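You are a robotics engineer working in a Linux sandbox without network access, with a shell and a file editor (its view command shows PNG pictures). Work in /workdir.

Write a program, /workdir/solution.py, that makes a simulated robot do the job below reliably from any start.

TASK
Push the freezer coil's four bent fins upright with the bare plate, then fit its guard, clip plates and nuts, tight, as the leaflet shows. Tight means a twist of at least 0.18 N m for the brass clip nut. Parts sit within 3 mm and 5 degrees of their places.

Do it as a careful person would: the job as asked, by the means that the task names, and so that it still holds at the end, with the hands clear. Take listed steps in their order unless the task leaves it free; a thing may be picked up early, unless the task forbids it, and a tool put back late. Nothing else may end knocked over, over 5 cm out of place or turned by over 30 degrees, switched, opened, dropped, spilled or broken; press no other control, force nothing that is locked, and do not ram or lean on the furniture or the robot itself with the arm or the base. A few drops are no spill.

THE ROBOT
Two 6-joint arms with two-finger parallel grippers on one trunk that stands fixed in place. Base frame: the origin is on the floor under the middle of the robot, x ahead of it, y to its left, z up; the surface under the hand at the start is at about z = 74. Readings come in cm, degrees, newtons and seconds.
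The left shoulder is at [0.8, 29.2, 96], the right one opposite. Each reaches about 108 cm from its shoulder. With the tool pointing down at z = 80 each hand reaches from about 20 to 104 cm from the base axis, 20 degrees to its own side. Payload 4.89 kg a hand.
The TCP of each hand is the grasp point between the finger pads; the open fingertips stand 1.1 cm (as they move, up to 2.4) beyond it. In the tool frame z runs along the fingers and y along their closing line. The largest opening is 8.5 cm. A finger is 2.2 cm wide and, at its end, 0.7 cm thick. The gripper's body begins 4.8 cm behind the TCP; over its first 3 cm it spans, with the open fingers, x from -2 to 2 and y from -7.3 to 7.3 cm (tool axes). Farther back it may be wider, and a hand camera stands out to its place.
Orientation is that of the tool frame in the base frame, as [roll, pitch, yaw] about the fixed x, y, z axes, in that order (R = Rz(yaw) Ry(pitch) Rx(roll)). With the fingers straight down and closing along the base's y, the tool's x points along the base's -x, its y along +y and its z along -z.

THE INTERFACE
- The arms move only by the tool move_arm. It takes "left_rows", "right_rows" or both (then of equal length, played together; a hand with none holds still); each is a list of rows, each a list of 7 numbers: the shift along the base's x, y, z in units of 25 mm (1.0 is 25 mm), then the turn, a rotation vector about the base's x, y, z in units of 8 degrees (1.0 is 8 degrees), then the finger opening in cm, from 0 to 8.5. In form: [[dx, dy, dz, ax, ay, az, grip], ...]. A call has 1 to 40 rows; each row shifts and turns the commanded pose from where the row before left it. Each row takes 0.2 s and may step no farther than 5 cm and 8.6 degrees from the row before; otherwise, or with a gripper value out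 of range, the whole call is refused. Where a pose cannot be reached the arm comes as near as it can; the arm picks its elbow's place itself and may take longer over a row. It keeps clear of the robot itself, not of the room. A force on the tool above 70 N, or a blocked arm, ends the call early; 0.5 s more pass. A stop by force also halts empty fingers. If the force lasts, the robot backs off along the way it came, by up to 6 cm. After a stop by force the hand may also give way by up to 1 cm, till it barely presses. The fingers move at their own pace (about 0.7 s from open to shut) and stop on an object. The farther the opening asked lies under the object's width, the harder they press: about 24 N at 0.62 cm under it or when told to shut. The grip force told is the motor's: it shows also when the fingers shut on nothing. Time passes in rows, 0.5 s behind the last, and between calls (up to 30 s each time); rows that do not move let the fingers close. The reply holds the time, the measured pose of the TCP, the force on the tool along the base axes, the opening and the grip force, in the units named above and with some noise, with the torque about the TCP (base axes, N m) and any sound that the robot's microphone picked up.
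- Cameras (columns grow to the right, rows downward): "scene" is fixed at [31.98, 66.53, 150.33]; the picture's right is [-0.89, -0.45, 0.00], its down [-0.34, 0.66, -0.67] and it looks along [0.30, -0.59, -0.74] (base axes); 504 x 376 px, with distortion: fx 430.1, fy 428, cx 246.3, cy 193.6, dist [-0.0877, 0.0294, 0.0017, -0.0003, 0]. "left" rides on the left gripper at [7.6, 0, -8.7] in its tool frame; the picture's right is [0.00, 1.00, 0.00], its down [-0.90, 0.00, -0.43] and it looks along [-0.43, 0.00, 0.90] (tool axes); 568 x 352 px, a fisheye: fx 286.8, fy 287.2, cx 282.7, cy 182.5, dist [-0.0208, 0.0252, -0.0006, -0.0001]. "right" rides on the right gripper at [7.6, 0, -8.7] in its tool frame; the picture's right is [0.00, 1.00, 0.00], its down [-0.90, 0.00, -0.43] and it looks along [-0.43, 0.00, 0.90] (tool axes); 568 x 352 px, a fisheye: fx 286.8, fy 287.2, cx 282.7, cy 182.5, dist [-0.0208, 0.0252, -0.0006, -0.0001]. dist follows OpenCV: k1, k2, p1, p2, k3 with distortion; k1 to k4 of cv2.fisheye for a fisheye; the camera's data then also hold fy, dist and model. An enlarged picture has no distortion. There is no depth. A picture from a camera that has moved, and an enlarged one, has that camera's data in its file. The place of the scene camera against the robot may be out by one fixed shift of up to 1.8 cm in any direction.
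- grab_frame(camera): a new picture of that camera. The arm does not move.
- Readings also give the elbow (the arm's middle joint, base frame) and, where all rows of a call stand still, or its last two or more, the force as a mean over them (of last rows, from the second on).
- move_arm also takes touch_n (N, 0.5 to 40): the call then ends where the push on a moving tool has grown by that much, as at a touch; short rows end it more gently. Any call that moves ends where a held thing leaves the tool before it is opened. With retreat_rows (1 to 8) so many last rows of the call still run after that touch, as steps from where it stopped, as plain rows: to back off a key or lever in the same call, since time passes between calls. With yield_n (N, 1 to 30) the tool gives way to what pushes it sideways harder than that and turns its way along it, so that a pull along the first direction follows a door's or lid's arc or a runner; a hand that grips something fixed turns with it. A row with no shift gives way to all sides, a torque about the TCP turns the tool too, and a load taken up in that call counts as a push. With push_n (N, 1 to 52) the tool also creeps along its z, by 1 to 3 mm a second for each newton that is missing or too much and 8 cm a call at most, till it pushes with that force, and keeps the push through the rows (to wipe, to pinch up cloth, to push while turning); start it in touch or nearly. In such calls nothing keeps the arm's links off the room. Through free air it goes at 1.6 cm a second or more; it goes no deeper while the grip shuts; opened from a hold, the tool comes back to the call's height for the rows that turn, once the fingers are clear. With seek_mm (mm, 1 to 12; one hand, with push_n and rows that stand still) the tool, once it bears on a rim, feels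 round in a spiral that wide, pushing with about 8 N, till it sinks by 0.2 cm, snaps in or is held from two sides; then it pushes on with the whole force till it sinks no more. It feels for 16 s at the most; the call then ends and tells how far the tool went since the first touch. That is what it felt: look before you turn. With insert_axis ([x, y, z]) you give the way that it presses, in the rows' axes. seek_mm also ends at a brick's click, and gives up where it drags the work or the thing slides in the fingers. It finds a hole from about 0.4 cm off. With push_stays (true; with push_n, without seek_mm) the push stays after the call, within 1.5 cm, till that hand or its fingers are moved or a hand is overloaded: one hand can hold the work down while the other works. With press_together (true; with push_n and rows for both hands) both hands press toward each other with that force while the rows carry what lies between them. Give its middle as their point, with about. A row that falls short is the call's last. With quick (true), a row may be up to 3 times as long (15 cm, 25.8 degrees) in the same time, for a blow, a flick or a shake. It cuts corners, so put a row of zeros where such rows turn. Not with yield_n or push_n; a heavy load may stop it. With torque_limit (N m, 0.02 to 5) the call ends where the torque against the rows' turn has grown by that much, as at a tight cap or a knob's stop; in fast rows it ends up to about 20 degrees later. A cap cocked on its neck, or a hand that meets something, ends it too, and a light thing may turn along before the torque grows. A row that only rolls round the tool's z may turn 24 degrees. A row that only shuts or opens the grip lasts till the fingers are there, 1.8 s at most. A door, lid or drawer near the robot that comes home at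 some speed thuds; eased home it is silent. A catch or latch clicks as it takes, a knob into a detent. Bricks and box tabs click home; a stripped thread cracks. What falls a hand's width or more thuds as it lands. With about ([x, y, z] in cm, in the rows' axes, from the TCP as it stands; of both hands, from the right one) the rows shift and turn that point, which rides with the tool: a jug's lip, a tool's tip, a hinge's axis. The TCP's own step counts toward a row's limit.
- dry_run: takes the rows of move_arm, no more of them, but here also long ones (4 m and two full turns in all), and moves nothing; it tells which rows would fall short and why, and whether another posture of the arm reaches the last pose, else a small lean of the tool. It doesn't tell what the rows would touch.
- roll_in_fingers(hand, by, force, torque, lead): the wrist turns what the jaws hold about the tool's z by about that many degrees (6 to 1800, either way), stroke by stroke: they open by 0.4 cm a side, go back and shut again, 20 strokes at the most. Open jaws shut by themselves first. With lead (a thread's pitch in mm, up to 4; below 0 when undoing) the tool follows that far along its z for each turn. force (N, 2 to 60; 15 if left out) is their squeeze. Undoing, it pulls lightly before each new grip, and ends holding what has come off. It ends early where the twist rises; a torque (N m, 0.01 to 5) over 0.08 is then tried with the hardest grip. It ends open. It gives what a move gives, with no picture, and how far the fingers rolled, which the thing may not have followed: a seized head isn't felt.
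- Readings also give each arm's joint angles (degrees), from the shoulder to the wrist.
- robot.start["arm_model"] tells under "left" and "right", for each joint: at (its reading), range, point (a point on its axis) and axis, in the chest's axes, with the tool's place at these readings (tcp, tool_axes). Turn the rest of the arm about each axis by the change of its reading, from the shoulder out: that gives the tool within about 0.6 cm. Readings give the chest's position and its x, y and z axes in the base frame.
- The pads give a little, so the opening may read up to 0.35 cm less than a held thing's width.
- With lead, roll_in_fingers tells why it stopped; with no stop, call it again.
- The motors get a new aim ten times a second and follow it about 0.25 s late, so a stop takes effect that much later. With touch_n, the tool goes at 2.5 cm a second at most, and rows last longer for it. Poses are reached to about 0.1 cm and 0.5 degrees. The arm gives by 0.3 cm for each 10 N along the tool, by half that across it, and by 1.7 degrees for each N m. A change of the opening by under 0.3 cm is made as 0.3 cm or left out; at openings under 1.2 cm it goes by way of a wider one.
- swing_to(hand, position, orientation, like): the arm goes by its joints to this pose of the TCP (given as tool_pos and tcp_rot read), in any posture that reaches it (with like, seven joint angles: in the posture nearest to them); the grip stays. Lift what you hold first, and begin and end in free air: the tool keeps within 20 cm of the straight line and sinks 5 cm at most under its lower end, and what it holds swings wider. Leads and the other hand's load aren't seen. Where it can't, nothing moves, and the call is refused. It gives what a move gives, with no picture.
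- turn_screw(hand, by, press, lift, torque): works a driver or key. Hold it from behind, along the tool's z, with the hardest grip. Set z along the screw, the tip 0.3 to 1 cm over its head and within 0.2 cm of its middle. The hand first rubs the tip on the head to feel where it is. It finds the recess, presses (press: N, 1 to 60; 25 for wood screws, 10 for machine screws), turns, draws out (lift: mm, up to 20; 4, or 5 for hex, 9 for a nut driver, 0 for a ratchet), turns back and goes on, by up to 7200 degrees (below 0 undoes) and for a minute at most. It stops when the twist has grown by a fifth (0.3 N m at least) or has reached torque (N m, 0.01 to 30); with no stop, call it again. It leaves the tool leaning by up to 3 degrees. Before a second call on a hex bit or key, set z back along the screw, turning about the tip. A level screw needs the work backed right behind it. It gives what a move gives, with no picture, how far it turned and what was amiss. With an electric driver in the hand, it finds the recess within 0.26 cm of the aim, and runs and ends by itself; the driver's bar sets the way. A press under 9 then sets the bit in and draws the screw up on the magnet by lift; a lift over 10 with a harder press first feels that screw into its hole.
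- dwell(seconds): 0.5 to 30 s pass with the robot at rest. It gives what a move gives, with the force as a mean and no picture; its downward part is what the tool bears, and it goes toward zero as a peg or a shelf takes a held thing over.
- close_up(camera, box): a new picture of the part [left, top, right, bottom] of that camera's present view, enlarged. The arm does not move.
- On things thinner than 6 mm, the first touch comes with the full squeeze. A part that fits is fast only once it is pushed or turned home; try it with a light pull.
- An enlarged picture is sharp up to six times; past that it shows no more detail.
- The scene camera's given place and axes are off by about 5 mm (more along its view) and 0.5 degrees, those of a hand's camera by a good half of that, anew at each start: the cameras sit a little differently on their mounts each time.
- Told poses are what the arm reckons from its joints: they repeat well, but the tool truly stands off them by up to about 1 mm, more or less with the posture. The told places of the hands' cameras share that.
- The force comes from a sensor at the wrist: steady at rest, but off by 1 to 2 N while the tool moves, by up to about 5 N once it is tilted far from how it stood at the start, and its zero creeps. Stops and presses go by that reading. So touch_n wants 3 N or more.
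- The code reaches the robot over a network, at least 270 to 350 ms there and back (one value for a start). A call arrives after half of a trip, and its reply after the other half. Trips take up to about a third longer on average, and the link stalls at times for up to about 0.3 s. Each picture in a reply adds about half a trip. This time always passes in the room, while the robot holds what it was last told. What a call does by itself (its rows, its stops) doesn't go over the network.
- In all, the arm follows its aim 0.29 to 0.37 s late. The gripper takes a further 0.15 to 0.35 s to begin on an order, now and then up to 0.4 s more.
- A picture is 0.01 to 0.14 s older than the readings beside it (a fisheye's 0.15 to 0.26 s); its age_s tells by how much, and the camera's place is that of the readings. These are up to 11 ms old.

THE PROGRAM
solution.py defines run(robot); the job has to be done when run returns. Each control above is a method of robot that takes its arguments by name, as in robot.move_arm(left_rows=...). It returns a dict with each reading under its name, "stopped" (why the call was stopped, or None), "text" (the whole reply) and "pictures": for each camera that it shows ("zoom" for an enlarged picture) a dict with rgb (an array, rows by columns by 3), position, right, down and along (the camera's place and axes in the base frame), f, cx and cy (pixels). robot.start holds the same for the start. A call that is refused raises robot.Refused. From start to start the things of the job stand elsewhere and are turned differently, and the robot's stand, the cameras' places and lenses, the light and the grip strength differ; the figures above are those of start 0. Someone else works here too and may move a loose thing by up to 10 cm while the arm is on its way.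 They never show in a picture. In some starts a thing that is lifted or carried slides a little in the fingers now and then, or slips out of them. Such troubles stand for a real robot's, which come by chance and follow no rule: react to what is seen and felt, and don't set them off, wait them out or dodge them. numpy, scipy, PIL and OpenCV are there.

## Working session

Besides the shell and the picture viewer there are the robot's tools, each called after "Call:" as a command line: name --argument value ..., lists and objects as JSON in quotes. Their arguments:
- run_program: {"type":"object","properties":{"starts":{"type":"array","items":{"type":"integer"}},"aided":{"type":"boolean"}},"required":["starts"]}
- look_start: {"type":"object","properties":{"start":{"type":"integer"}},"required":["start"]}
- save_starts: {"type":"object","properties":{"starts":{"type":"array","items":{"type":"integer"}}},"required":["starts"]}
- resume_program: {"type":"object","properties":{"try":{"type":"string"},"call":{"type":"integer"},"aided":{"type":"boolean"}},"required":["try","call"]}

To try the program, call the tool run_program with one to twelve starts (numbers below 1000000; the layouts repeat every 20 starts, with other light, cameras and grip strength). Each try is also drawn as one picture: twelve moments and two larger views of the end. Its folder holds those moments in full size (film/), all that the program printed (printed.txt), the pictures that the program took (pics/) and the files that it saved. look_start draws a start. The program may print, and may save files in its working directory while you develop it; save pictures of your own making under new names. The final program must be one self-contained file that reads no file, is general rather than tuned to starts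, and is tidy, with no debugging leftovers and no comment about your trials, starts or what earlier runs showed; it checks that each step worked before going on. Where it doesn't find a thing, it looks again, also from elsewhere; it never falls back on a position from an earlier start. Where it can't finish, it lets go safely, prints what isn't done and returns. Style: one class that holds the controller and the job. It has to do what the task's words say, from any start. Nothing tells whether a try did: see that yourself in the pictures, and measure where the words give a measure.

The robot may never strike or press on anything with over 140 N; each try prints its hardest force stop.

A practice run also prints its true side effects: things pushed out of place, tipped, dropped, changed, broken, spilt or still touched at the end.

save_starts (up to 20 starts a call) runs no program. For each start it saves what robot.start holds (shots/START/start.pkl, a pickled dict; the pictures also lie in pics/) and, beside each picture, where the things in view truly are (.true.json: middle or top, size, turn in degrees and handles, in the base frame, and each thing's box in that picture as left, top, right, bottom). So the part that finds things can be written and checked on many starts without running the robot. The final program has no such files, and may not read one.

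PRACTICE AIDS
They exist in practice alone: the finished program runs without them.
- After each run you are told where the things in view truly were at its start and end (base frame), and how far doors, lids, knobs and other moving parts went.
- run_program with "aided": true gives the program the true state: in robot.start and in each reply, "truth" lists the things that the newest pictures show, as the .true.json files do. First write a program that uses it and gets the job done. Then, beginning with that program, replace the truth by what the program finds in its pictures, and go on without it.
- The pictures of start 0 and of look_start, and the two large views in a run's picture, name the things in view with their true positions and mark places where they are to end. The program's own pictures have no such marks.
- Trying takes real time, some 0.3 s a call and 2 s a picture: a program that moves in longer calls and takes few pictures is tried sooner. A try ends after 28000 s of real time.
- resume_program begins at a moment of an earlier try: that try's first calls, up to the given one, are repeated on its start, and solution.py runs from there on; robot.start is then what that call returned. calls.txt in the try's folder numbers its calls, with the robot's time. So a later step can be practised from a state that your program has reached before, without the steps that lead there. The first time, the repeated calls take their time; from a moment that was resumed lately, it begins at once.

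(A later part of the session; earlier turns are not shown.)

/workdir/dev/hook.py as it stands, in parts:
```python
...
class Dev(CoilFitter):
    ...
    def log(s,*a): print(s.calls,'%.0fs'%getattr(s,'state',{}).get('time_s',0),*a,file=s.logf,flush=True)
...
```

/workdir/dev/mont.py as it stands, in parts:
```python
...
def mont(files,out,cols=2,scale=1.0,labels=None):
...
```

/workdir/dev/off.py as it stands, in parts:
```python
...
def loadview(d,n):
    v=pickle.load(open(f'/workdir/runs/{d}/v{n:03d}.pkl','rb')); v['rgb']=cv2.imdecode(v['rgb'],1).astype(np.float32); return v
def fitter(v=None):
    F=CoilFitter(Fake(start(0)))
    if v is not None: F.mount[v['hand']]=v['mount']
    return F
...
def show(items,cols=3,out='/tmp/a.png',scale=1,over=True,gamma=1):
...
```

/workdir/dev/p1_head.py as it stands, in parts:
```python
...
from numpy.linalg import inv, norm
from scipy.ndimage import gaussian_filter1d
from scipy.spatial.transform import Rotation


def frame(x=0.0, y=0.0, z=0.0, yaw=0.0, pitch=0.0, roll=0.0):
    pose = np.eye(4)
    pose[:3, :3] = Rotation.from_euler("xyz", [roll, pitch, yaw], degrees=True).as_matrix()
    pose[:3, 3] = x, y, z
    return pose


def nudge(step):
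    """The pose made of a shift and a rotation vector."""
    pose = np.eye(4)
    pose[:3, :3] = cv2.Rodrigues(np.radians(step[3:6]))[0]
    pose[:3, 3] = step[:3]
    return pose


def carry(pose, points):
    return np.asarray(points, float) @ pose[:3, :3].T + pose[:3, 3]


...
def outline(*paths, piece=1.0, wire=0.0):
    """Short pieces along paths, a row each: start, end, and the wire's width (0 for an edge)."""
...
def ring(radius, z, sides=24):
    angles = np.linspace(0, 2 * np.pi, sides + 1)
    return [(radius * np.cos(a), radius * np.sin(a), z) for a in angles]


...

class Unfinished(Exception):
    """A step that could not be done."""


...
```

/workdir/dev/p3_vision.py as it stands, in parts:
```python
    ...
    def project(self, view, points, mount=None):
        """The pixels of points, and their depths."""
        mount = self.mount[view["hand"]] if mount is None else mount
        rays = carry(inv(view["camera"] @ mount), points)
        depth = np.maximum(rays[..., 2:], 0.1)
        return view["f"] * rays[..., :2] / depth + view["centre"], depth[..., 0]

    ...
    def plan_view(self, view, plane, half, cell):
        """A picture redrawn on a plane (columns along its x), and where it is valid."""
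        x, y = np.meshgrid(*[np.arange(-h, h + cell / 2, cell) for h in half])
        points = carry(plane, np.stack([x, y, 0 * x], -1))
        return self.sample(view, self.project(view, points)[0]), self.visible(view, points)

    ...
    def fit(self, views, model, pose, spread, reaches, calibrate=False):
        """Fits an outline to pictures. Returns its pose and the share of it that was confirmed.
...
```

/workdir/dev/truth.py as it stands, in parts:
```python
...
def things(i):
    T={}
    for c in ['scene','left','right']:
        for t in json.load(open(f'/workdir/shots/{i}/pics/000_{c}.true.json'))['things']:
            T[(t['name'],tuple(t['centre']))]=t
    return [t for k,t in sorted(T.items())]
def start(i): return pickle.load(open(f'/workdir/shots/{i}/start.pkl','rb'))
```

```bash
cd /workdir/dev && cat hook.py build.sh lg.sh off.py truth.py mont.py; cat /tmp/e.py; ls ../runs
```

```text
# ======== development hooks
import pickle, base64, time
from PIL import Image as _Im
np.set_printoptions(precision=2,suppress=True,linewidth=170)
class Dev(CoilFitter):
    def __init__(s,robot,saved=None):
        s.logf=open('log.txt','w'); s.nv=0; s.calls=0; s.views=[]
        class W:
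            def __getattr__(w,k):
                a=getattr(robot,k)
                if k=='Refused' or not callable(a): return a
                def f(**kw):
                    s.calls+=1; r=a(**kw)
                    if k!='close_up' and k!='grab_frame':
                        h=kw.get('hand') or ('left' if 'left_rows' in kw else 'right')
                        opts={a:b for a,b in kw.items() if not a.endswith('_rows') and a!='hand'}
                        extra=[l for l in r['text'].split('\n') if not l.startswith(('time_s','left_','right_','chest','left joints','right joints'))]
                        if k!='dry_run': s.log('   .',k[:4],h[0],opts or '',np.array(r[h+'_tool_pos']),np.array(r[h+'_tcp_rot']),'F',r[h+'_contact_force'],'T',r[h+'_ft_torque'],'op',r[h+'_opening'],r[h+'_gripper_force'],r['stopped'] or '',extra or '')
                    return r
                return f
        if saved:
            s.__dict__.update(pickle.loads(base64.b64decode(saved))); s.robot=W(); s.state=dict(robot.start)
            for l in s.lens.values(): l['rgb']=np.zeros(l['rgb'],np.uint8)
        else: super().__init__(W())
    def log(s,*a): print(s.calls,'%.0fs'%getattr(s,'state',{}).get('time_s',0),*a,file=s.logf,flush=True)
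    def checkpoint(s,name):
        d={k:v for k,v in s.__dict__.items() if k not in('robot','state','logf','views')}
        d['lens']={h:{**{k:l[k] for k in('f','cx','cy')},'rgb':l['rgb'].shape} for h,l in s.lens.items()}
        open(f'ck_{name}.txt','w').write(base64.b64encode(pickle.dumps(d)).decode()); s.log('CHECKPOINT',name)
    def look(s,hand,points=None):
        v=super().look(hand,points); s.nv+=1; v['n']=s.nv
        pickle.dump({**v,'rgb':cv2.imencode('.png',v['rgb'].astype(np.uint8))[1],'mount':s.mount[hand],'coil':s.coil.get(hand)},open(f'v{s.nv:03d}.pkl','wb'))
        s.log('look',hand,s.nv); return v
    def fit(s,views,model,pose,spread,reaches,calibrate=False):
        P,sh=super().fit(views,model,pose,spread,reaches,calibrate)
        name=([k for k,v in globals().items() if v is model and k.isupper()]+['?'])[0]
        d=inv(pose)@P
        s.log('fit',name,[v['n'] for v in views],'share %.2f'%sh,'at',P[:3,3],'yaw %.2f'%yaw_of(P),'step',d[:3,3],turn_of(d),('mount '+str(s.mount[views[0]['hand']][:3,3])+str(turn_of(s.mount[views[0]['hand']]))) if calibrate else '')
        pickle.dump((name,model,P),open(f'f{views[-1]["n"]:03d}.pkl','ab'))
        return P,sh
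    def search(s,view,model,*a,**k):
        r=super().search(view,model,*a,**k)
        s.log('search',view['n'],[(round(float(c),2),np.round(p[:2,3],1).tolist(),round(yaw_of(p))) for c,p in r]); return r
#!/bin/bash
# usage: build.sh experiment.py [checkpoint file]
cd /workdir
{ cat dev/p[0-9]_*.py dev/hook.py; if [ -n "$2" ]; then echo "SAVED='$(cat $2)'"; else echo "SAVED=None"; fi; cat $1; } > solution.py
python3 -m py_compile solution.py
#!/bin/bash
# lg.sh run from to
awk -v a=$2 -v b=$3 '$1>=a&&$1<=b' /workdir/runs/$1/log.txt | grep -v ' look ' | sed 's/stopped in row.*/STOP/; s/ T \[[^]]*\]//; s/  */ /g; s/{.touch_n.: [0-9.]*}/t/' | cut -c1-${4:-150}
import sys,os; sys.path.insert(0,'/workdir/dev'); os.chdir('/workdir')
import glob,pickle,time
src=''.join(open(f).read() for f in sorted(glob.glob('/workdir/dev/p[0-9]_*.py')))
exec(compile(src,'core','exec'))
from truth import things,start
from mont import mont
np.set_printoptions(precision=2,suppress=True,linewidth=170)
class Fake:
    def __init__(s,st): s.start=st
def startview(F,st,h):
    p=st['pictures'][h];f=250.;c=np.array([360,200.])
    K=np.array([[p['f'],0,p['cx']],[0,p['fy'],p['cy']],[0,0,1]])
    m=cv2.fisheye.initUndistortRectifyMap(K,np.array(p['dist']),np.eye(3),np.array([[f,0,c[0]],[0,f,c[1]],[0,0,1]]),(720,380),cv2.CV_32FC1)
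    cam=np.eye(4);cam[:3]=np.column_stack([p[k] for k in('right','down','along','position')]);cam[:3,:3]=Rotation.from_matrix(cam[:3,:3]).as_matrix()
    return dict(hand=h,tool=F.tool(h),opening=8.5,camera=cam,rgb=cv2.remap(p['rgb'],*m,cv2.INTER_LINEAR,borderMode=cv2.BORDER_REPLICATE).astype(np.float32),f=f,centre=c)
def overlay(F,view,model,pose,scale=1,im=None,col=(255,0,255),gamma=1):
    if im is None: im=cv2.resize((255*(view['rgb']/255)**gamma).astype(np.uint8),None,fx=scale,fy=scale,interpolation=cv2.INTER_CUBIC)
    a,b=(((F.project(view,carry(pose,e))[0]+.5)*scale-.5) for e in(model[:,:3],model[:,3:6]))
    v=F.visible(view,carry(pose,(model[:,:3]+model[:,3:6])/2))
    for p,q,k in zip(a,b,v):
        if k and max(abs(p).max(),abs(q).max())<1e4: cv2.line(im,tuple(((p*.8+q*.2)*16).astype(int)),tuple(((q*.8+p*.2)*16).astype(int)),col,1,cv2.LINE_AA,4)
    return im
def loadview(d,n):
    v=pickle.load(open(f'/workdir/runs/{d}/v{n:03d}.pkl','rb')); v['rgb']=cv2.imdecode(v['rgb'],1).astype(np.float32); return v
def fitter(v=None):
    F=CoilFitter(Fake(start(0)))
    if v is not None: F.mount[v['hand']]=v['mount']
    return F
def fits(d,n):
    out=[]
    try:
        f=open(f'/workdir/runs/{d}/f{n:03d}.pkl','rb')
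        while True: out.append(pickle.load(f))
    except (EOFError,FileNotFoundError): return out
def show(items,cols=3,out='/tmp/a.png',scale=1,over=True,gamma=1):
    ims=[]
    for d,n in items:
        v=loadview(d,n);F=fitter(v);im=(255*(v['rgb']/255)**gamma).astype(np.uint8)
        if over:
            last={}
            for name,m,P in fits(d,n): last[name]=(m,P)
            for m,P in last.values(): im=overlay(F,v,m,P,im=im)
        ims.append(im)
    mont(ims,out,cols,scale,[f'{d} {n}' for d,n in items])
def rect(v,plane,half,cell,gamma=1,grid=1):
    im=fitter(v).plan_view(v,plane,half,cell)[0]; im=(255*(im/255)**gamma).astype(np.uint8).copy()
    if grid:
        xs=np.arange(-(half[0]//grid)*grid,half[0],grid);ys=np.arange(-(half[1]//grid)*grid,half[1],grid)
        for a in xs:
            x=int(round((a+half[0])/cell)); cv2.putText(im,f'{a:g}',(x+1,10),0,.33,(255,0,0))
            for b in ys: cv2.drawMarker(im,(x,int(round((b+half[1])/cell))),(255,0,0),0,3)
        for b in ys: cv2.putText(im,f'{b:g}',(0,int(round((b+half[1])/cell))-1),0,.33,(255,0,0))
    return im
import pickle,json,numpy as np
def things(i):
    T={}
    for c in ['scene','left','right']:
        for t in json.load(open(f'/workdir/shots/{i}/pics/000_{c}.true.json'))['things']:
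            T[(t['name'],tuple(t['centre']))]=t
    return [t for k,t in sorted(T.items())]
def start(i): return pickle.load(open(f'/workdir/shots/{i}/start.pkl','rb'))
import sys
from PIL import Image, ImageDraw
def mont(files,out,cols=2,scale=1.0,labels=None):
    ims=[Image.open(f).convert('RGB') if isinstance(f,str) else Image.fromarray(f) for f in files]
    ims=[i.resize((int(i.width*scale),int(i.height*scale)),Image.LANCZOS) if scale!=1 else i for i in ims]
    w=max(i.width for i in ims);h=max(i.height for i in ims)
    rows=(len(ims)+cols-1)//cols
    M=Image.new('RGB',(w*cols,h*rows))
    for k,i in enumerate(ims):
        M.paste(i,((k%cols)*w,(k//cols)*h))
        t=labels[k] if labels else (files[k][-28:] if isinstance(files[k],str) else str(k))
        ImageDraw.Draw(M).text(((k%cols)*w+3,(k//cols)*h+3),t,fill=(255,0,255))
    M.save(out)
if __name__=='__main__':
    mont(sys.argv[4:],sys.argv[1],int(sys.argv[2]),float(sys.argv[3]))
LAY=[([65.6, -2.7], [[49.6, -12.2, 75.7], [74.4, -32.6, 74.8]]), ([68.7, 1.9], [[57.9, -26.5, 75.7], [83.4, -31.1, 75.7]]), ([68.8, 0.0], [[51.2, -15.5, 75.7], [59.4, -25.3, 75.7]]), ([71.9, -0.2], [[61.6, -34.7, 75.7], [68.4, -26.9, 75.7]]), ([50.3, -2.8], [[35.2, -15.9, 75.7], [58.2, -37.3, 75.7]]), ([57.0, 0.7], [[39.2, -22.6, 75.7], [39.7, 6.0, 75.2]]), ([59.1, 2.3], [[70.4, -22.4, 75.7], [78.6, -27.2, 75.0]]), ([45.0, 20.7], [[28.0, 4.3, 75.3], [33.9, -7.1, 75.7]]), ([76.9, 1.7], [[58.5, -8.8, 75.7], [70.0, -32.6, 75.7]]), ([62.4, -2.9], [[45.5, -3.8, 75.7], [48.6, 1.4, 75.7]]), ([47.9, 10.4], [[33.0, 4.3, 75.7], [50.4, -15.2, 75.7]]), ([49.8, -0.2], [[33.3, 3.0, 75.7], [48.1, -35.5, 75.7]]), ([68.6, 0.8], [[63.5, -24.5, 75.7], [72.2, -26.4, 75.7]]), ([48.1, -9.0], [[43.8, -44.2, 75.7], [54.9, -35.4, 75.7]]), ([76.3, -4.0],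 [[54.6, -21.7, 75.2], [59.8, -8.9, 75.7]]), ([64.2, -2.5], [[46.7, -9.3, 75.3], [72.6, -27.2, 75.7]]), ([47.6, -3.9], [[33.8, -17.3, 75.7], [58.0, -39.0, 75.7]]), ([48.1, 5.8], [[47.2, -21.3, 75.7], [65.8, -23.6, 75.3]]), ([48.2, 10.0], [[46.7, -24.9, 75.7], [55.6, -26.3, 75.2]]), ([58.8, 0.7], [[44.1, -4.5, 75.7], [83.8, -19.8, 74.8]])]

def run(robot):
    s=Dev(robot,SAVED)
    try:
        s.park('right'); s.survey('left'); s.park('left'); s.survey('right'); s.checkpoint('survey')
        s.straighten_fins(); s.park('right'); s.checkpoint('fins')
        s.fit_guard(); s.park('left'); s.checkpoint('guard')
        for a,b in zip(STANDS,STUDS): s.fit_clip(a,b)
        s.checkpoint('clips')
        h='right';C=s.coil[h]; s.set_grip(h,4); s.log('NUTVIEWS')
        for x,y in((-15,-4),(-13,-24),(5,-29)):
            s.visit(h,carry(C,[(x+a,y+b,-6) for a in(-13,13) for b in(-14,14)]),32,0,0,8,95)
        for p in min(LAY,key=lambda l:norm(C[:2,3]-l[0]))[1]:
            pts=np.array(p)+[(a,b,0) for a in(-2.5,2.5) for b in(-2.5,2.5)]
            for yaw in(0,90): s.visit(h,pts,28,yaw,8,22,93)
    except Unfinished as e: print('UNFINISHED',e)
002_start0
003_start0
004_start0
005_start0
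005_start13
005_start7
006_start0
007_start17
007_start5
007_start7
008_start7
009_start7
010_start7
011_start0
011_start7
012_start0
013_start0
014_start23
014_start25
014_start26
014_start27
014_start28
014_start34
014_start35
014_start37
014_start38
014_start39
```

```bash
cd /workdir && for s in 25 26 35 37 38 39; do echo "== $s"; awk '/NUTVIEWS/{f=1} f' runs/014_start$s/log.txt | grep look | awk '{printf "%s ",$NF}'; echo; tail -1 runs/014_start$s/log.txt | cut -c1-60; done; python3 - <<'E'
import sys; sys.path.insert(0,'dev')
from truth import things
for t in things(0): print({k:v for k,v in t.items() if k not in('box',)})
E
```

```text
== 25
49 50 51 52 53 54 55 
227 462s look right 55
== 26
49 50 51 52 53 54 55 
238 479s look right 55
== 35
49 50 51 52 53 54 55 
230 490s look right 55
== 37
49 50 51 52 53 54 55 
229 470s look right 55
== 38
49 50 51 52 53 54 55 
229 460s look right 55
== 39
54 55 56 57 58 59 60 
249 527s look right 60
{'name': 'brass clip nut', 'centre': [49.6, -12.2, 75.7], 'size': [2.7, 2.7, 1.7], 'yaw': -172.0, 'tilt': 0, 'foot_top_z': [74.9, 76.6]}
{'name': 'brass clip nut', 'centre': [74.4, -32.6, 74.8], 'size': [2.7, 2.7, 1.7], 'yaw': -55.0, 'tilt': 0, 'foot_top_z': [74.0, 75.7]}
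{'name': 'first bent freezer fin', 'centre': [61.9, 2.6, 80.7], 'moves': 'turns', 'axis': [0.99, -0.16, 0.0], 'pivot': [61.9, 2.9, 79.9], 'now': 22.0, 'shut_open': [0.0, 33.0]}
{'name': 'folded work shirt', 'centre': [56.8, -59.5, 76.9], 'size': [28.6, 37.2, 2.0], 'yaw': -98.0, 'tilt': 0, 'foot_top_z': [76.0, 77.9]}
{'name': 'folded work shirt', 'centre': [58.6, -59.2, 74.9], 'size': [28.6, 37.2, 2.0], 'yaw': -100.0, 'tilt': 0, 'foot_top_z': [73.6, 76.2]}
{'name': 'fourth bent freezer fin', 'centre': [68.2, -8.6, 80.7], 'moves': 'turns', 'axis': [0.99, -0.16, 0.0], 'pivot': [68.3, -8.2, 79.9], 'now': 22.0, 'shut_open': [0.0, 33.0]}
{'name': 'freezer coil', 'centre': [65.6, -2.7, 78.9], 'size': [30.4, 21.6, 8.0], 'yaw': -99.0, 'tilt': 0, 'foot_top_z': [74.9, 82.8]}
{'name': 'freezer coil leaflet', 'centre': [92.5, 0.3, 87.3], 'size': [42.0, 19.3, 26.5], 'yaw': -96.0, 'tilt': 0, 'foot_top_z': [74.0, 100.5]}
{'name': 'green kit board', 'centre': [63.1, -2.4, 76.2], 'size': [72.0, 29.0, 4.4], 'yaw': -99.0, 'tilt': 0, 'foot_top_z': [74.0, 78.4]}
{'name': 'padded clip plate', 'centre': [63.7, -33.3, 78.0], 'size': [14.4, 4.4, 0.6], 'yaw': -9.0, 'tilt': 0, 'foot_top_z': [77.7, 78.3]}
{'name': 'padded clip plate', 'centre': [65.1, -24.5, 78.0], 'size': [14.4, 4.4, 0.6], 'yaw': -9.0, 'tilt': 0, 'foot_top_z': [77.7, 78.3]}
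{'name': 'second bent freezer fin', 'centre': [70.0, -2.1, 80.7], 'moves': 'turns', 'axis': [-0.99, 0.16, 0.0], 'pivot': [69.9, -2.4, 79.9], 'now': 22.0, 'shut_open': [0.0, 33.0]}
{'name': 'standing bare plate', 'centre': [49.4, -30.7, 82.1], 'size': [14.4, 4.5, 0.5], 'yaw': 81.0, 'tilt': 91, 'foot_top_z': [74.9, 89.2]}
{'name': 'third bent freezer fin', 'centre': [62.1, -3.9, 80.7], 'moves': 'turns', 'axis': [-0.99, 0.16, 0.0], 'pivot': [62.0, -4.2, 79.9], 'now': 22.0, 'shut_open': [0.0, 33.0]}
{'name': 'wire guard', 'centre': [72.1, 32.7, 76.2], 'size': [27.3, 17.3, 2.7], 'yaw': -97.0, 'tilt': 0, 'foot_top_z': [74.8, 77.7], 'handles': [[72.1, 32.7, 76.6]]}
```

View /workdir/start0/pics/000_scene.png

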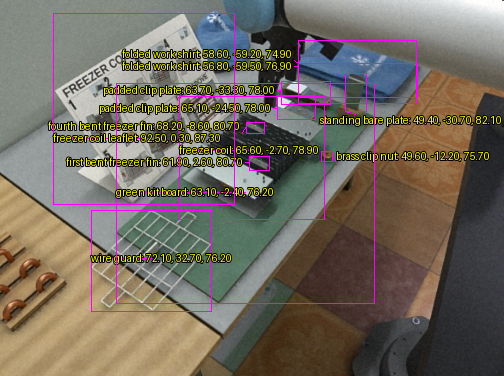

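```bash
cd /workdir && python3 - <<'E'
exec(open('dev/off.py').read())
it=[]
for s in(25,26,35,37,38,39):
    b=54 if s==39 else 49
    it+=[(f'014_start{s}',b+k) for k in range(3)]
print([loadview(*i)['rgb'].shape for i in it[:3]])
show(it,3,'/tmp/a.png',0.6,False)
it=[]
for s in(25,26,35,37,38,39):
    b=57 if s==39 else 52
    it+=[(f'014_start{s}',b+k) for k in range(4)]
print([loadview(*i)['rgb'].shape for i in it[:4]])
show(it,8,'/tmp/b.png',0.5,False)
E
```

```text
[(568, 568, 3), (568, 568, 3), (568, 568, 3)]
[(568, 568, 3), (568, 568, 3), (568, 568, 3), (568, 568, 3)]
```

View /tmp/a.png

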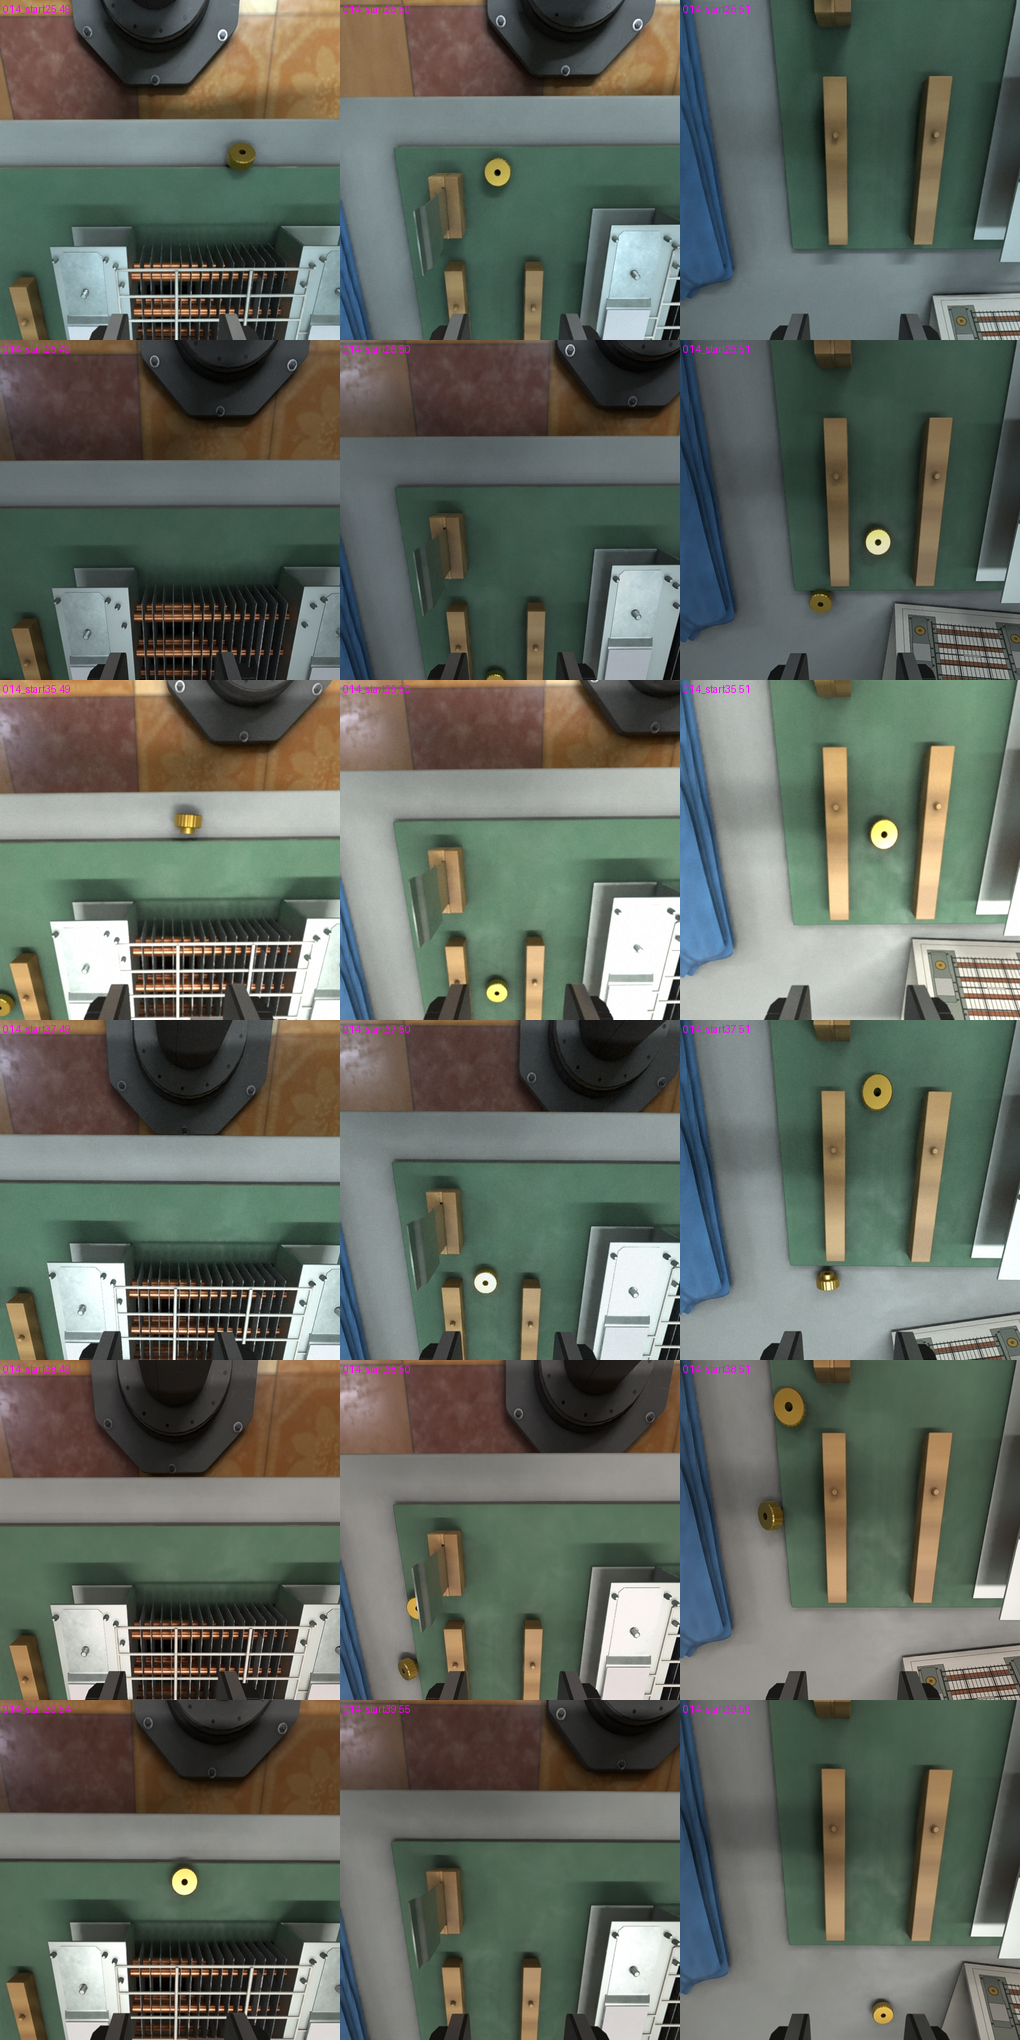

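View /tmp/b.png

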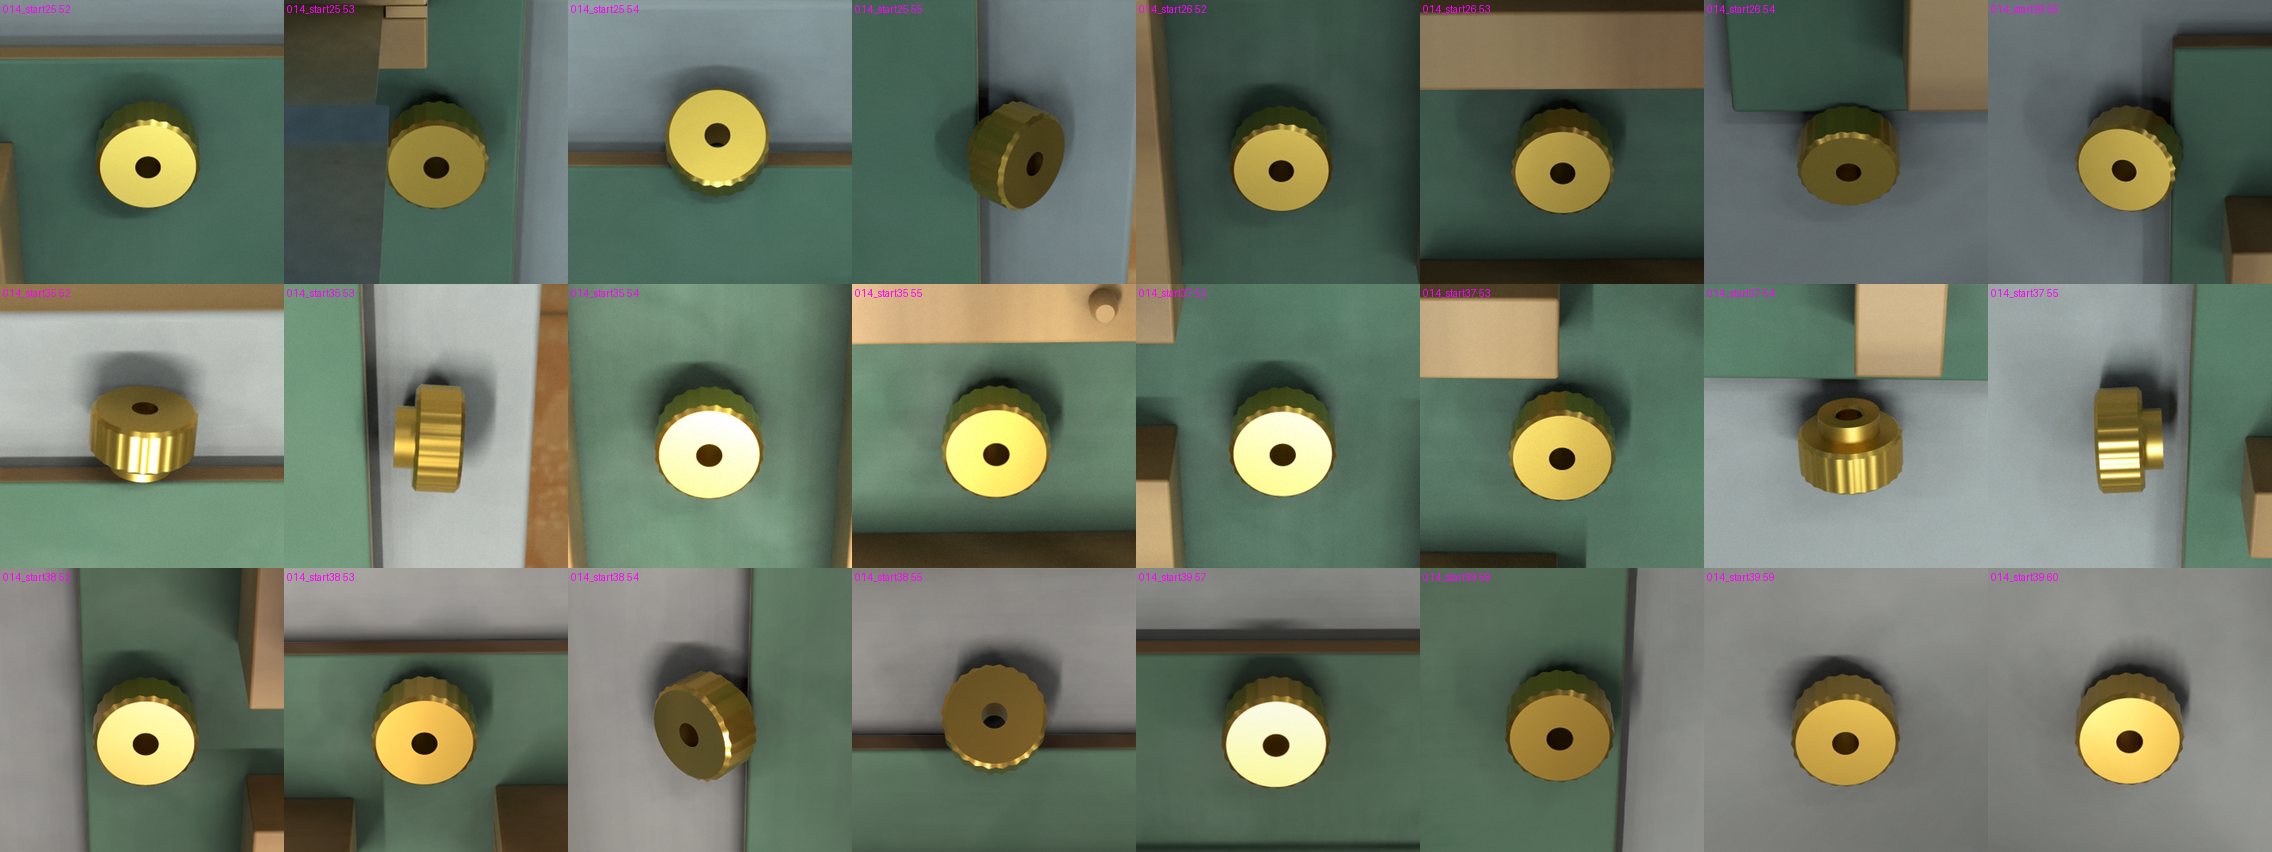

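```bash
cd /workdir && cat > /tmp/c.py <<'E'
exec(open('dev/off.py').read())
it=[]
for s in(25,26,35,37,38,39):
    b=57 if s==39 else 52
    it+=[(f'014_start{s}',b+k) for k in range(4)]
def brass(rgb):
    r,g,b=np.moveaxis(np.log(cv2.GaussianBlur(rgb,(0,0),1.0)+6),2,0)
    return (g-b)-1.0*np.maximum(r-g,0)
ims=[]
for d,n in it:
    v=loadview(d,n)
    ims.append(cv2.applyColorMap((np.clip(brass(v['rgb'])/0.8,0,1)*255).astype(np.uint8),cv2.COLORMAP_TURBO)[...,::-1].copy())
mont(ims,'/tmp/a.png',8,0.35)
E
python3 /tmp/c.py
```

```text
(no output)
```

View /tmp/a.png

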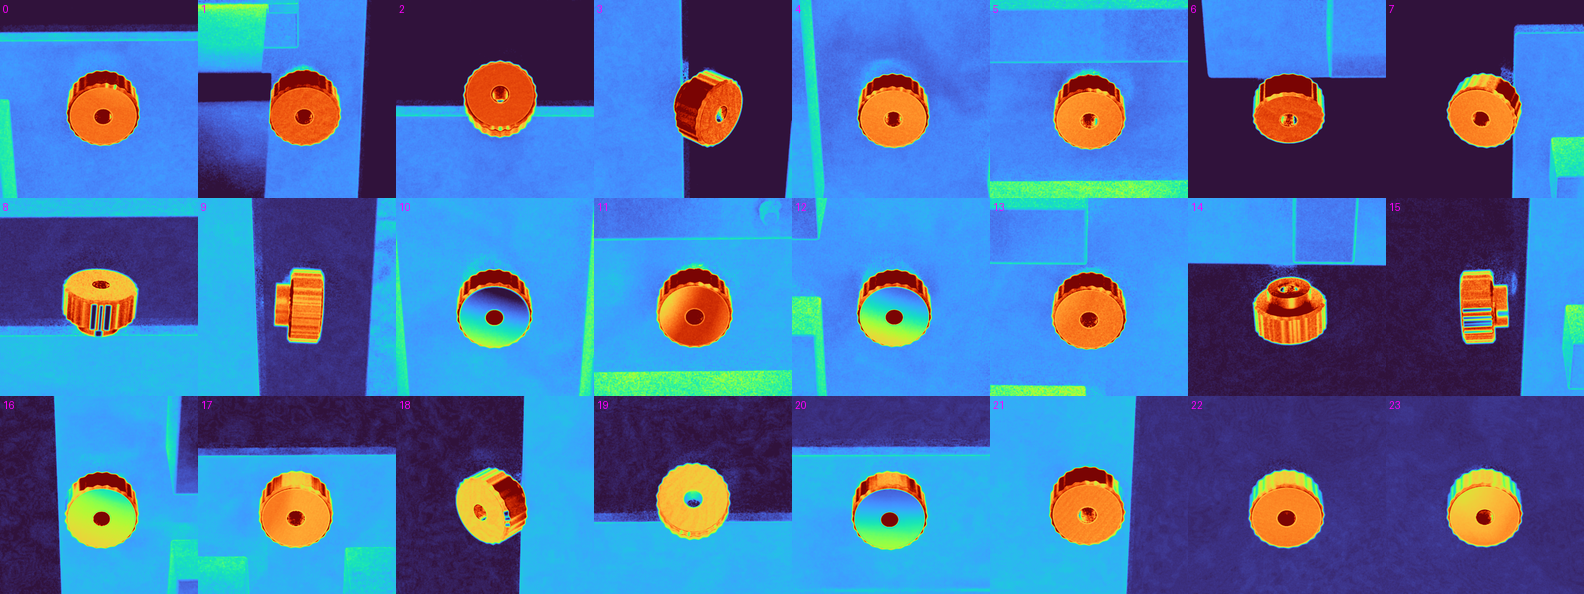

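```bash
cd /workdir && cat > /tmp/k.py <<'E'
exec(open('dev/off.py').read())
st=start(0)
for h in('left','right'):
    m=st['arm_model'][h]
    print(h,{k:v for k,v in m.items() if k!='joints'})
    for j in m['joints']: print('  ',j)
    print(st[h+'_tool_pos'],st[h+'_elbow'])
E
python3 /tmp/k.py; dev/lg.sh 014_start39 60 140 130 | grep -E "fit FLAP|blade|fit BARE" | head -40
```

```text
left {'at': [21.94, 13.77, 0.01, 85.58, 99.36, 90.0, 21.93], 'range': [[-170.0, 170.0], [-95.0, 112.0], [0.0, 0.0], [2.0, 164.0], [-66.0, 273.0], [-170.0, 170.0], [-175.0, 175.0]], 'point': [[6.0, 42.0, 0.0], [0.84, 29.2, 0.0], [0.84, 29.2, 0.0], [15.12, 37.57, 41.28], [51.0, 23.12, 34.91], [46.25, 11.34, 34.91], [55.53, 7.6, 24.91]], 'axis': [[0.0, 0.0, -1.0], [0.3736, 0.9276, 0.0], [0.0, 0.0, 0.0], [0.3736, 0.9276, 0.0], [-0.3736, -0.9276, 0.0], [0.9276, -0.3736, 0.0002], [-0.0002, 0.0002, 1.0]], 'slides': [False, False, False, False, False, False, False], 'tcp': [55.53, 7.6, 10.71], 'tool_axes': [[-1.0, 0.0002, -0.0002], [0.0002, 1.0, -0.0001], [0.0002, -0.0002, -1.0]]}
71 154s blade 0.4346310943365097 [-0.25 0.18] -1.0 [ 0. -0.17 0. ] [ 0. -0.55 11.1 ] [ 1.38 -0. -0. ]
72 154s fit BARE_PLATE [20] share 0.59 at [55.84 12.76 84.4 ] yaw 9.86 step [0.23 0. 0.08] [-0. -0.26 -0. ] 
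83 179s blade 0.45238956809043884 [-0.3 0.15] -1.0 [ 0. -0.18 0. ] [-0.23 -0.73 11.01] [ 2.46 -0.26 0. ]
84 179s fit BARE_PLATE [22] share 0.61 at [55.61 12.66 84.32] yaw 9.85 step [ 0.03 0.01 -0.01] [ 0.01 0.03 -0. ] 
95 206s blade 0.44262003898620605 [-0.26 0.18] -1.0 [0. 0.2 0. ] [-0.26 -0.52 11.03] [ 1.55 -0.24 0. ]
96 206s fit BARE_PLATE [24] share 0.64 at [55.56 12.99 84.31] yaw 9.84 step [-0.04 0. -0.1 ] [-0.01 0.02 0. ] 
107 232s blade 0.4275817573070526 [-0.3 0.13] -1.0 [0. 0. 0.] [-0.22 -0.51 11.13] [ 1.39 -0.21 0. ]
108 232s fit BARE_PLATE [26] share 0.61 at [55.55 12.8 84.4 ] yaw 9.95 step [-0.01 0. 0.07] [-0.01 0.04 -0. ] 
119 260s blade 0.4616359621286392 [-0.29 0.17] -1.0 [ 0. -0.22 0. ] [-0.21 -0.72 11.04] [ 2.54 -0.17 0. ]
120 260s fit BARE_PLATE [28] share 0.61 at [55.68 12.6 84.33] yaw 9.95 step [ 0.04 0.01 -0. ] [-0. -0.01 0. ] 
122 265s fit FLAP [29] share 1.00 at [53.52 4.77 81.9 ] yaw 9.82 step [ 0. 0.01 -0. ] [ 0. -0. -0.] 
122 265s fit FLAP [29] share 1.00 at [62.78 2.29 81.92] yaw 9.82 step [-0. -0.01 0. ] [-0. 0. 0.] 
122 265s fit FLAP [29] share 1.00 at [55.9 -1.92 81.92] yaw 9.82 step [-0. 0.01 -0. ] [0. 0. 0.] 
122 265s fit FLAP [29] share 1.00 at [63.13 -3.81 81.93] yaw 9.82 step [ 0. -0.08 0. ] [-0. -0. -0.] 
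125 272s blade 0.4410508871078491 [-0.27 0.17] -1.0 [ 0. -0.01 0. ] [-0.25 -0.73 11.05] [ 2.6 -0.18 0. ]
126 272s fit BARE_PLATE [31] share 0.66 at [55.55 12.76 84.41] yaw 10.04 step [-0.04 0. 0.01] [-0.02 0.07 -0. ] 
137 299s blade 0.4655774384737015 [-0.29 0.18] -1.0 [ 0. -0.01 0. ] [-0.21 -0.73 11.04] [ 2.5 -0.11 0.01]
138 299s fit BARE_PLATE [33] share 0.64 at [55.65 12.78 84.31] yaw 10.04 step [ 0.03 0. -0.02] [-0.02 0.02 -0. ] 
140 304s fit FLAP [34] share 1.00 at [53.52 4.77 81.9 ] yaw 9.81 step [ 0. 0. -0.] [ 0. -0. -0.] 
140 304s fit FLAP [34] share 1.00 at [62.78 2.3 81.92] yaw 9.81 step [-0. -0. 0.] [-0. -0. -0.] 
140 304s fit FLAP [34] share 1.00 at [55.9 -1.93 81.91] yaw 9.81 step [-0. 0. -0.] [0. 0. 0.] 
140 304s fit FLAP [34] share 1.00 at [63.11 -3.74 81.93] yaw 9.81 step [ 0. -0.01 0. ] [-0. -0. -0.] Traceback (most recent call last):
  File "/tmp/k.py", line 6, in <module>
    for j in m['joints']: print('  ',j)
             ~^^^^^^^^^^
KeyError: 'joints'
```

```bash
cd /workdir && cat > /tmp/k.py <<'E'
exec(open('dev/off.py').read())
for i in range(20):
    T=things(i); c=[t for t in T if t['name']=='freezer coil'][0]
    C=frame(*c['centre'][:2],81.9,c['yaw']+90)
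    l=[t for t in T if 'leaflet' in t['name']][0]
    g=[t for t in T if 'guard' in t['name']]
    print(i,'leaf',np.round(carry(inv(C),l['centre'])[:2],1),l['yaw']-c['yaw'],'guard',[(np.round(carry(inv(C),t['centre'])[:2],1).tolist(),t['yaw']-c['yaw']) for t in g],'nuts',[np.round(carry(inv(C),t['centre'])[:2],1).tolist() for t in T if 'nut' in t['name']], sorted({t['name'] for t in T if not any(k in t['name'] for k in('fin','nut','coil','guard','plate','board'))}))
E
python3 /tmp/k.py
```

```text
0 leaf [26.1  7.2] 3.0 guard [([0.9, 36.0], 2.0)] nuts [[-14.3, -11.9], [13.4, -28.2]] ['folded work shirt']
1 leaf [28.2 -2.7] 3.0 guard [([2.3, 34.4], -75.0)] nuts [[-15.6, -26.1], [8.7, -35.1]] ['folded work shirt']Traceback (most recent call last):
  File "/tmp/k.py", line 5, in <module>
    l=[t for t in T if 'leaflet' in t['name']][0]
      ~~~~~~~~~~~~~~~~~~~~~~~~~~~~~~~~~~~~~~~~^^^
IndexError: list index out of range
```

```bash
cd /workdir && sed -i "s/    l=\[t for t in T if 'leaflet' in t\['name'\]\]\[0\]/    l=([t for t in T if 'leaflet' in t['name']]+[c])[0]/" /tmp/k.py && python3 /tmp/k.py
```

```text
0 leaf [26.1  7.2] 3.0 guard [([0.9, 36.0], 2.0)] nuts [[-14.3, -11.9], [13.4, -28.2]] ['folded work shirt']
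1 leaf [28.2 -2.7] 3.0 guard [([2.3, 34.4], -75.0)] nuts [[-15.6, -26.1], [8.7, -35.1]] ['folded work shirt']
2 leaf [0. 0.] 0.0 guard [([-3.0, 34.0], -45.0)] nuts [[-16.5, -16.7], [-7.6, -25.9]] ['folded work shirt']
3 leaf [0. 0.] 0.0 guard [([0.7, 33.6], 168.0)] nuts [[-12.7, -33.7], [-5.4, -26.4]] ['folded work shirt']
4 leaf [25.4  4.9] 2.0 guard [([-2.7, 26.6], 90.0)] nuts [[-14.9, -13.4], [8.5, -34.4]] ['blue work shirt', 'folded work shirt']
5 leaf [27.4  2.5] 2.0 guard [([-2.5, 26.6], 90.0)] nuts [[-14.8, -25.3], [-17.8, 3.2]] ['folded work shirt']
6 leaf [25.4 -4.3] -6.0 guard [([-2.4, 26.7], 90.0)] nuts [[5.9, -26.5], [12.9, -32.9]] ['folded work shirt']
7 leaf [27.9 -4.2] 3.0 guard [([3.6, 33.6], 88.0)] nuts [[-19.4, -13.5], [-15.3, -25.7]] ['folded work shirt', 'short return bend']
8 leaf [0. 0.] 0.0 guard [([-2.3, 26.6], 90.0)] nuts [[-15.6, -14.4], [1.0, -35.0]] []
9 leaf [27.3  8.2] -10.0 guard [([-4.9, 33.2], 184.0)] nuts [[-16.7, -2.7], [-14.2, 2.8]] []
10 leaf [26.1  3.3] 5.0 guard [([-3.7, 35.8], 208.0)] nuts [[-14.6, -6.9], [3.8, -25.4]] ['collared gas stub', 'short return bend', 'tall crossover bend']
11 leaf [27.6  3.5] -2.0 guard [([-2.7, 26.5], 90.0)] nuts [[-16.8, 0.6], [3.8, -35.1]] ['blue work shirt', 'folded work shirt']
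12 leaf [0. 0.] 0.0 guard [([-4.1, 29.3], 280.0)] nuts [[1.2, -25.8], [10.1, -25.5]] ['folded work shirt']
13 leaf [26.4 -3.3] 6.0 guard [([-2.6, 26.6], 90.0)] nuts [[0.6, -35.5], [10.4, -25.2]] ['blue work shirt', 'folded work shirt']
14 leaf [0. 0.] 0.0 guard [([-1.3, 36.1], -70.0)] nuts [[-17.9, -21.5], [-15.3, -8.0]] ['folded work shirt']
15 leaf [0. 0.] 0.0 guard [([-4.2, 33.1], 144.0)] nuts [[-18.6, -2.4], [2.2, -26.0]] []
16 leaf [28.2  1.8] -10.0 guard [([-3.3, 35.6], 13.0)] nuts [[-14.3, -12.9], [9.2, -35.4]] ['folded work shirt']
17 leaf [26.9 -1.1] 10.0 guard [([-2.5, 26.6], 90.0)] nuts [[-4.7, -26.7], [13.4, -31.6]] ['folded work shirt']
18 leaf [25.9 -0.3] 7.0 guard [([-4.2, 32.9], -87.0)] nuts [[-6.3, -34.4], [2.3, -37.0]] ['folded work shirt']
19 leaf [26.3  4.7] -7.0 guard [([-2.5, 26.6], 90.0)] nuts [[-15.4, -2.6], [21.1, -24.5]] ['folded work shirt']
```

```bash
cd /workdir && python3 - <<'E'
p='dev/p1_head.py'; s=open(p).read()
s=s.replace("from scipy.ndimage import gaussian_filter1d\n","from scipy.ndimage import gaussian_filter1d\nfrom scipy.optimize import least_squares\n")
s=s.replace('''

class Unfinished''','''
# A nut's frame lies in the middle of its head, z away from its collar.
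NUT_FOOT = 1.1
NUT_FACE = outline(ring(1.25, 0.6), ring(0.335, 0.6, 12), piece=0.3)
NUT_COLLAR = outline(ring(0.76, -NUT_FOOT), ring(0.335, -NUT_FOOT, 12), piece=0.3)
NUT_HULL = np.vstack([ring(1.25, 0.6), ring(1.35, 0.5), ring(1.35, -0.5), ring(1.25, -0.6), ring(0.775, -NUT_FOOT)])


class Unfinished''')
open(p,'w').write(s)
E
cat > dev/p7_nuts.py <<'E'
    # ---- The nuts

    def brass_patches(self, view, plane, half, cell):
        """The rims of the brass-coloured patches of about a nut's size, as points on a plane."""
        def disc(size):
            return cv2.getStructuringElement(cv2.MORPH_ELLIPSE, (int(size / cell) | 1,) * 2)

        image, valid = self.plan_view(view, plane, (half, half), cell)
        image = cv2.GaussianBlur(image, (0, 0), 0.8)
        red, green, blue = np.log(image + 6).transpose(2, 0, 1)
        brass = green - blue - np.maximum(red - green, 0) > 0.43
        _, labels, stats, _ = cv2.connectedComponentsWithStats(np.uint8(image[..., :2].min(2) > 235))
        glare = (stats[labels, cv2.CC_STAT_AREA] * cell ** 2 < 7) & (labels > 0)
        mask = cv2.morphologyEx(np.uint8((brass | glare) & valid), cv2.MORPH_CLOSE, disc(0.15))
        cv2.drawContours(mask, cv2.findContours(mask, cv2.RETR_EXTERNAL, cv2.CHAIN_APPROX_NONE)[0], -1, 1, cv2.FILLED)
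        mask = cv2.morphologyEx(mask, cv2.MORPH_OPEN, disc(0.45))
        patches = []
        for rim in cv2.findContours(mask, cv2.RETR_EXTERNAL, cv2.CHAIN_APPROX_NONE)[0]:
            sides = np.array(cv2.minAreaRect(rim)[1]) * cell
            if 1.2 < sides.min() and 2.0 < sides.max() < 5.5 and brass[rim[:, 0, 1], rim[:, 0, 0]].mean() > 0.15:
                patches.append(carry(plane, np.c_[rim[:, 0] * cell - half, np.zeros(len(rim))]))
        return patches

    def nut_from_shapes(self, views, rims):
        """The pose of a nut that explains its rims in some pictures, and by how much (cm) it misses them."""
        ways = np.array(ring(1, 0, 36))[1:, :2].T
        middle = np.vstack(rims).mean(0)
        extents = [(self.project(view, rim)[0] @ ways).max(0) for view, rim in zip(views, rims)]
        pixels = [self.project(view, middle)[1] / view["f"] for view in views]

        def misses(step, start):
            hull = carry(start @ nudge(np.r_[step, 0]), NUT_HULL)
            return np.concatenate([((self.project(view, hull)[0] @ ways).max(0) - extent) * pixel
                                   for view, extent, pixel in zip(views, extents, pixels)])

        def solve(start):
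            answer = least_squares(misses, np.zeros(5), loss="soft_l1", f_scale=0.03, x_scale=[1, 1, 1, 40, 40],
                                   max_nfev=25, args=(start,))
            return start @ nudge(np.r_[answer.x, 0]), abs(answer.fun).mean()

        nut, miss = min((solve(frame(*middle, yaw, pitch)) for yaw in (0, 90, 180, 270) for pitch in (20, 70, 120)),
                        key=lambda answer: answer[1])
        flipped, flipped_miss = solve(nut @ frame(roll=180))
        if flipped_miss < miss + 0.01 and self.end_seen(views, flipped) > self.end_seen(views, nut):
            return flipped, flipped_miss
        return nut, miss

    def end_seen(self, views, nut):
        """The share of a nut's nearer end that the pictures confirm."""
        shares = []
        for view in views:
            facing = (inv(nut) @ view["camera"])[2, 3] > 0
            shares.append(self.fit([view], NUT_FACE if facing else NUT_COLLAR, nut, (0.03, 0.03, 0.03, 1, 1, 0.1), (0.12, 0.06))[1])
        return np.mean(shares)
E
cat > /tmp/n.py <<'E'
exec(open('dev/off.py').read())
ims=[];labs=[]
sets=[(f'014_start{s}',s,(57 if s==39 else 52)+k) for s in(25,26,35,37,38,39) for k in(0,2)]
for d,s,n in sets:
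    vs=[loadview(d,n+k) for k in(0,1)];F=fitter(vs[0])
    T=[t for t in things(s%20) if 'nut' in t['name']]
    t=min(T,key=lambda t:norm(F.project(vs[0],np.array(t['centre']))[0]-284))
    t0=time.time()
    pl=frame(*t['centre'][:2],76)
    ps=[F.brass_patches(v,pl,3.5,0.03) for v in vs]
    P,m=F.nut_from_shapes(vs,[p[0] for p in ps])
    print(s,[len(p) for p in ps],'miss %.3f'%m,'err',carry(P,(0,0,-.25))-t['centre'],'tilt %.1f'%np.degrees(np.arccos(P[2,2])),t['tilt'],'end %.2f %.2f'%(F.end_seen(vs,P),F.end_seen(vs,P@frame(roll=180))),'%.1fs'%(time.time()-t0))
# overviews
for s in(25,26,35,37,38,39):
    out=[]
    for k,(x,y) in enumerate(((-15,-4),(-13,-24),(5,-29))):
        v=loadview(f'014_start{s}',(54 if s==39 else 49)+k);F=fitter(v)
        out.append([np.round(carry(inv(v['coil']),p.mean(0))[:2],1).tolist() for p in F.brass_patches(v,v['coil']@frame(x,y,-6),22,0.08)])
    print(s,out)
E
python3 /tmp/n.py
```

```text
25 [1, 1] miss 0.013 err [-0.09  0.    0.11] tilt 2.8 0 end 0.99 0.00 0.5s
25 [1, 1] miss 0.023 err [-0.16  0.03 -0.04] tilt 45.1 49 end 0.89 0.26 0.4s
26 [1, 1] miss 0.014 err [-0.03  0.13  0.1 ] tilt 1.5 0 end 1.00 0.00 0.4s
26 [1, 1] miss 0.027 err [-0.09  0.04  0.03] tilt 14.0 13 end 0.99 0.18 0.4s
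35 [1, 1] miss 0.060 err [ 0.01  0.03 -0.02] tilt 90.4 90 end 0.97 0.61 0.4s
35 [1, 1] miss 0.011 err [-0.03 -0.02  0.02] tilt 1.8 0 end 1.00 0.00 0.3s
37 [1, 1] miss 0.016 err [-0.03  0.12  0.11] tilt 0.7 0 end 1.00 0.00 0.7s
37 [1, 1] miss 0.054 err [ 0.07  0.12 -0.01] tilt 88.1 90 end 0.71 0.32 0.7s
38 [1, 1] miss 0.016 err [-0.02  0.07  0.14] tilt 3.1 0 end 1.00 0.00 0.4s
38 [1, 1] miss 0.029 err [-0.05  0.02  0.06] tilt 39.2 42 end 0.82 0.31 0.4s
39 [1, 1] miss 0.014 err [0.06 0.03 0.18] tilt 1.7 0 end 1.00 0.00 0.3s
39 [1, 1] miss 0.045 err [0.11 0.05 0.38] tilt 34.2 0 end 0.36 0.12 0.4s
25 [[[-17.9, 2.9]], [[-14.6, -25.5]], []]
26 [[], [], [[12.9, -32.8]]]
35 [[[-18.6, -2.4], [2.3, -25.3]], [[2.5, -26.0]], [[2.3, -26.0]]]
37 [[], [], [[-4.7, -26.7], [13.4, -31.5]]]
38 [[], [[1.6, -36.5]], [[-6.5, -34.3], [2.1, -36.9]]]
39 [[[-15.4, -2.6]], [], [[20.6, -24.7]]]
```

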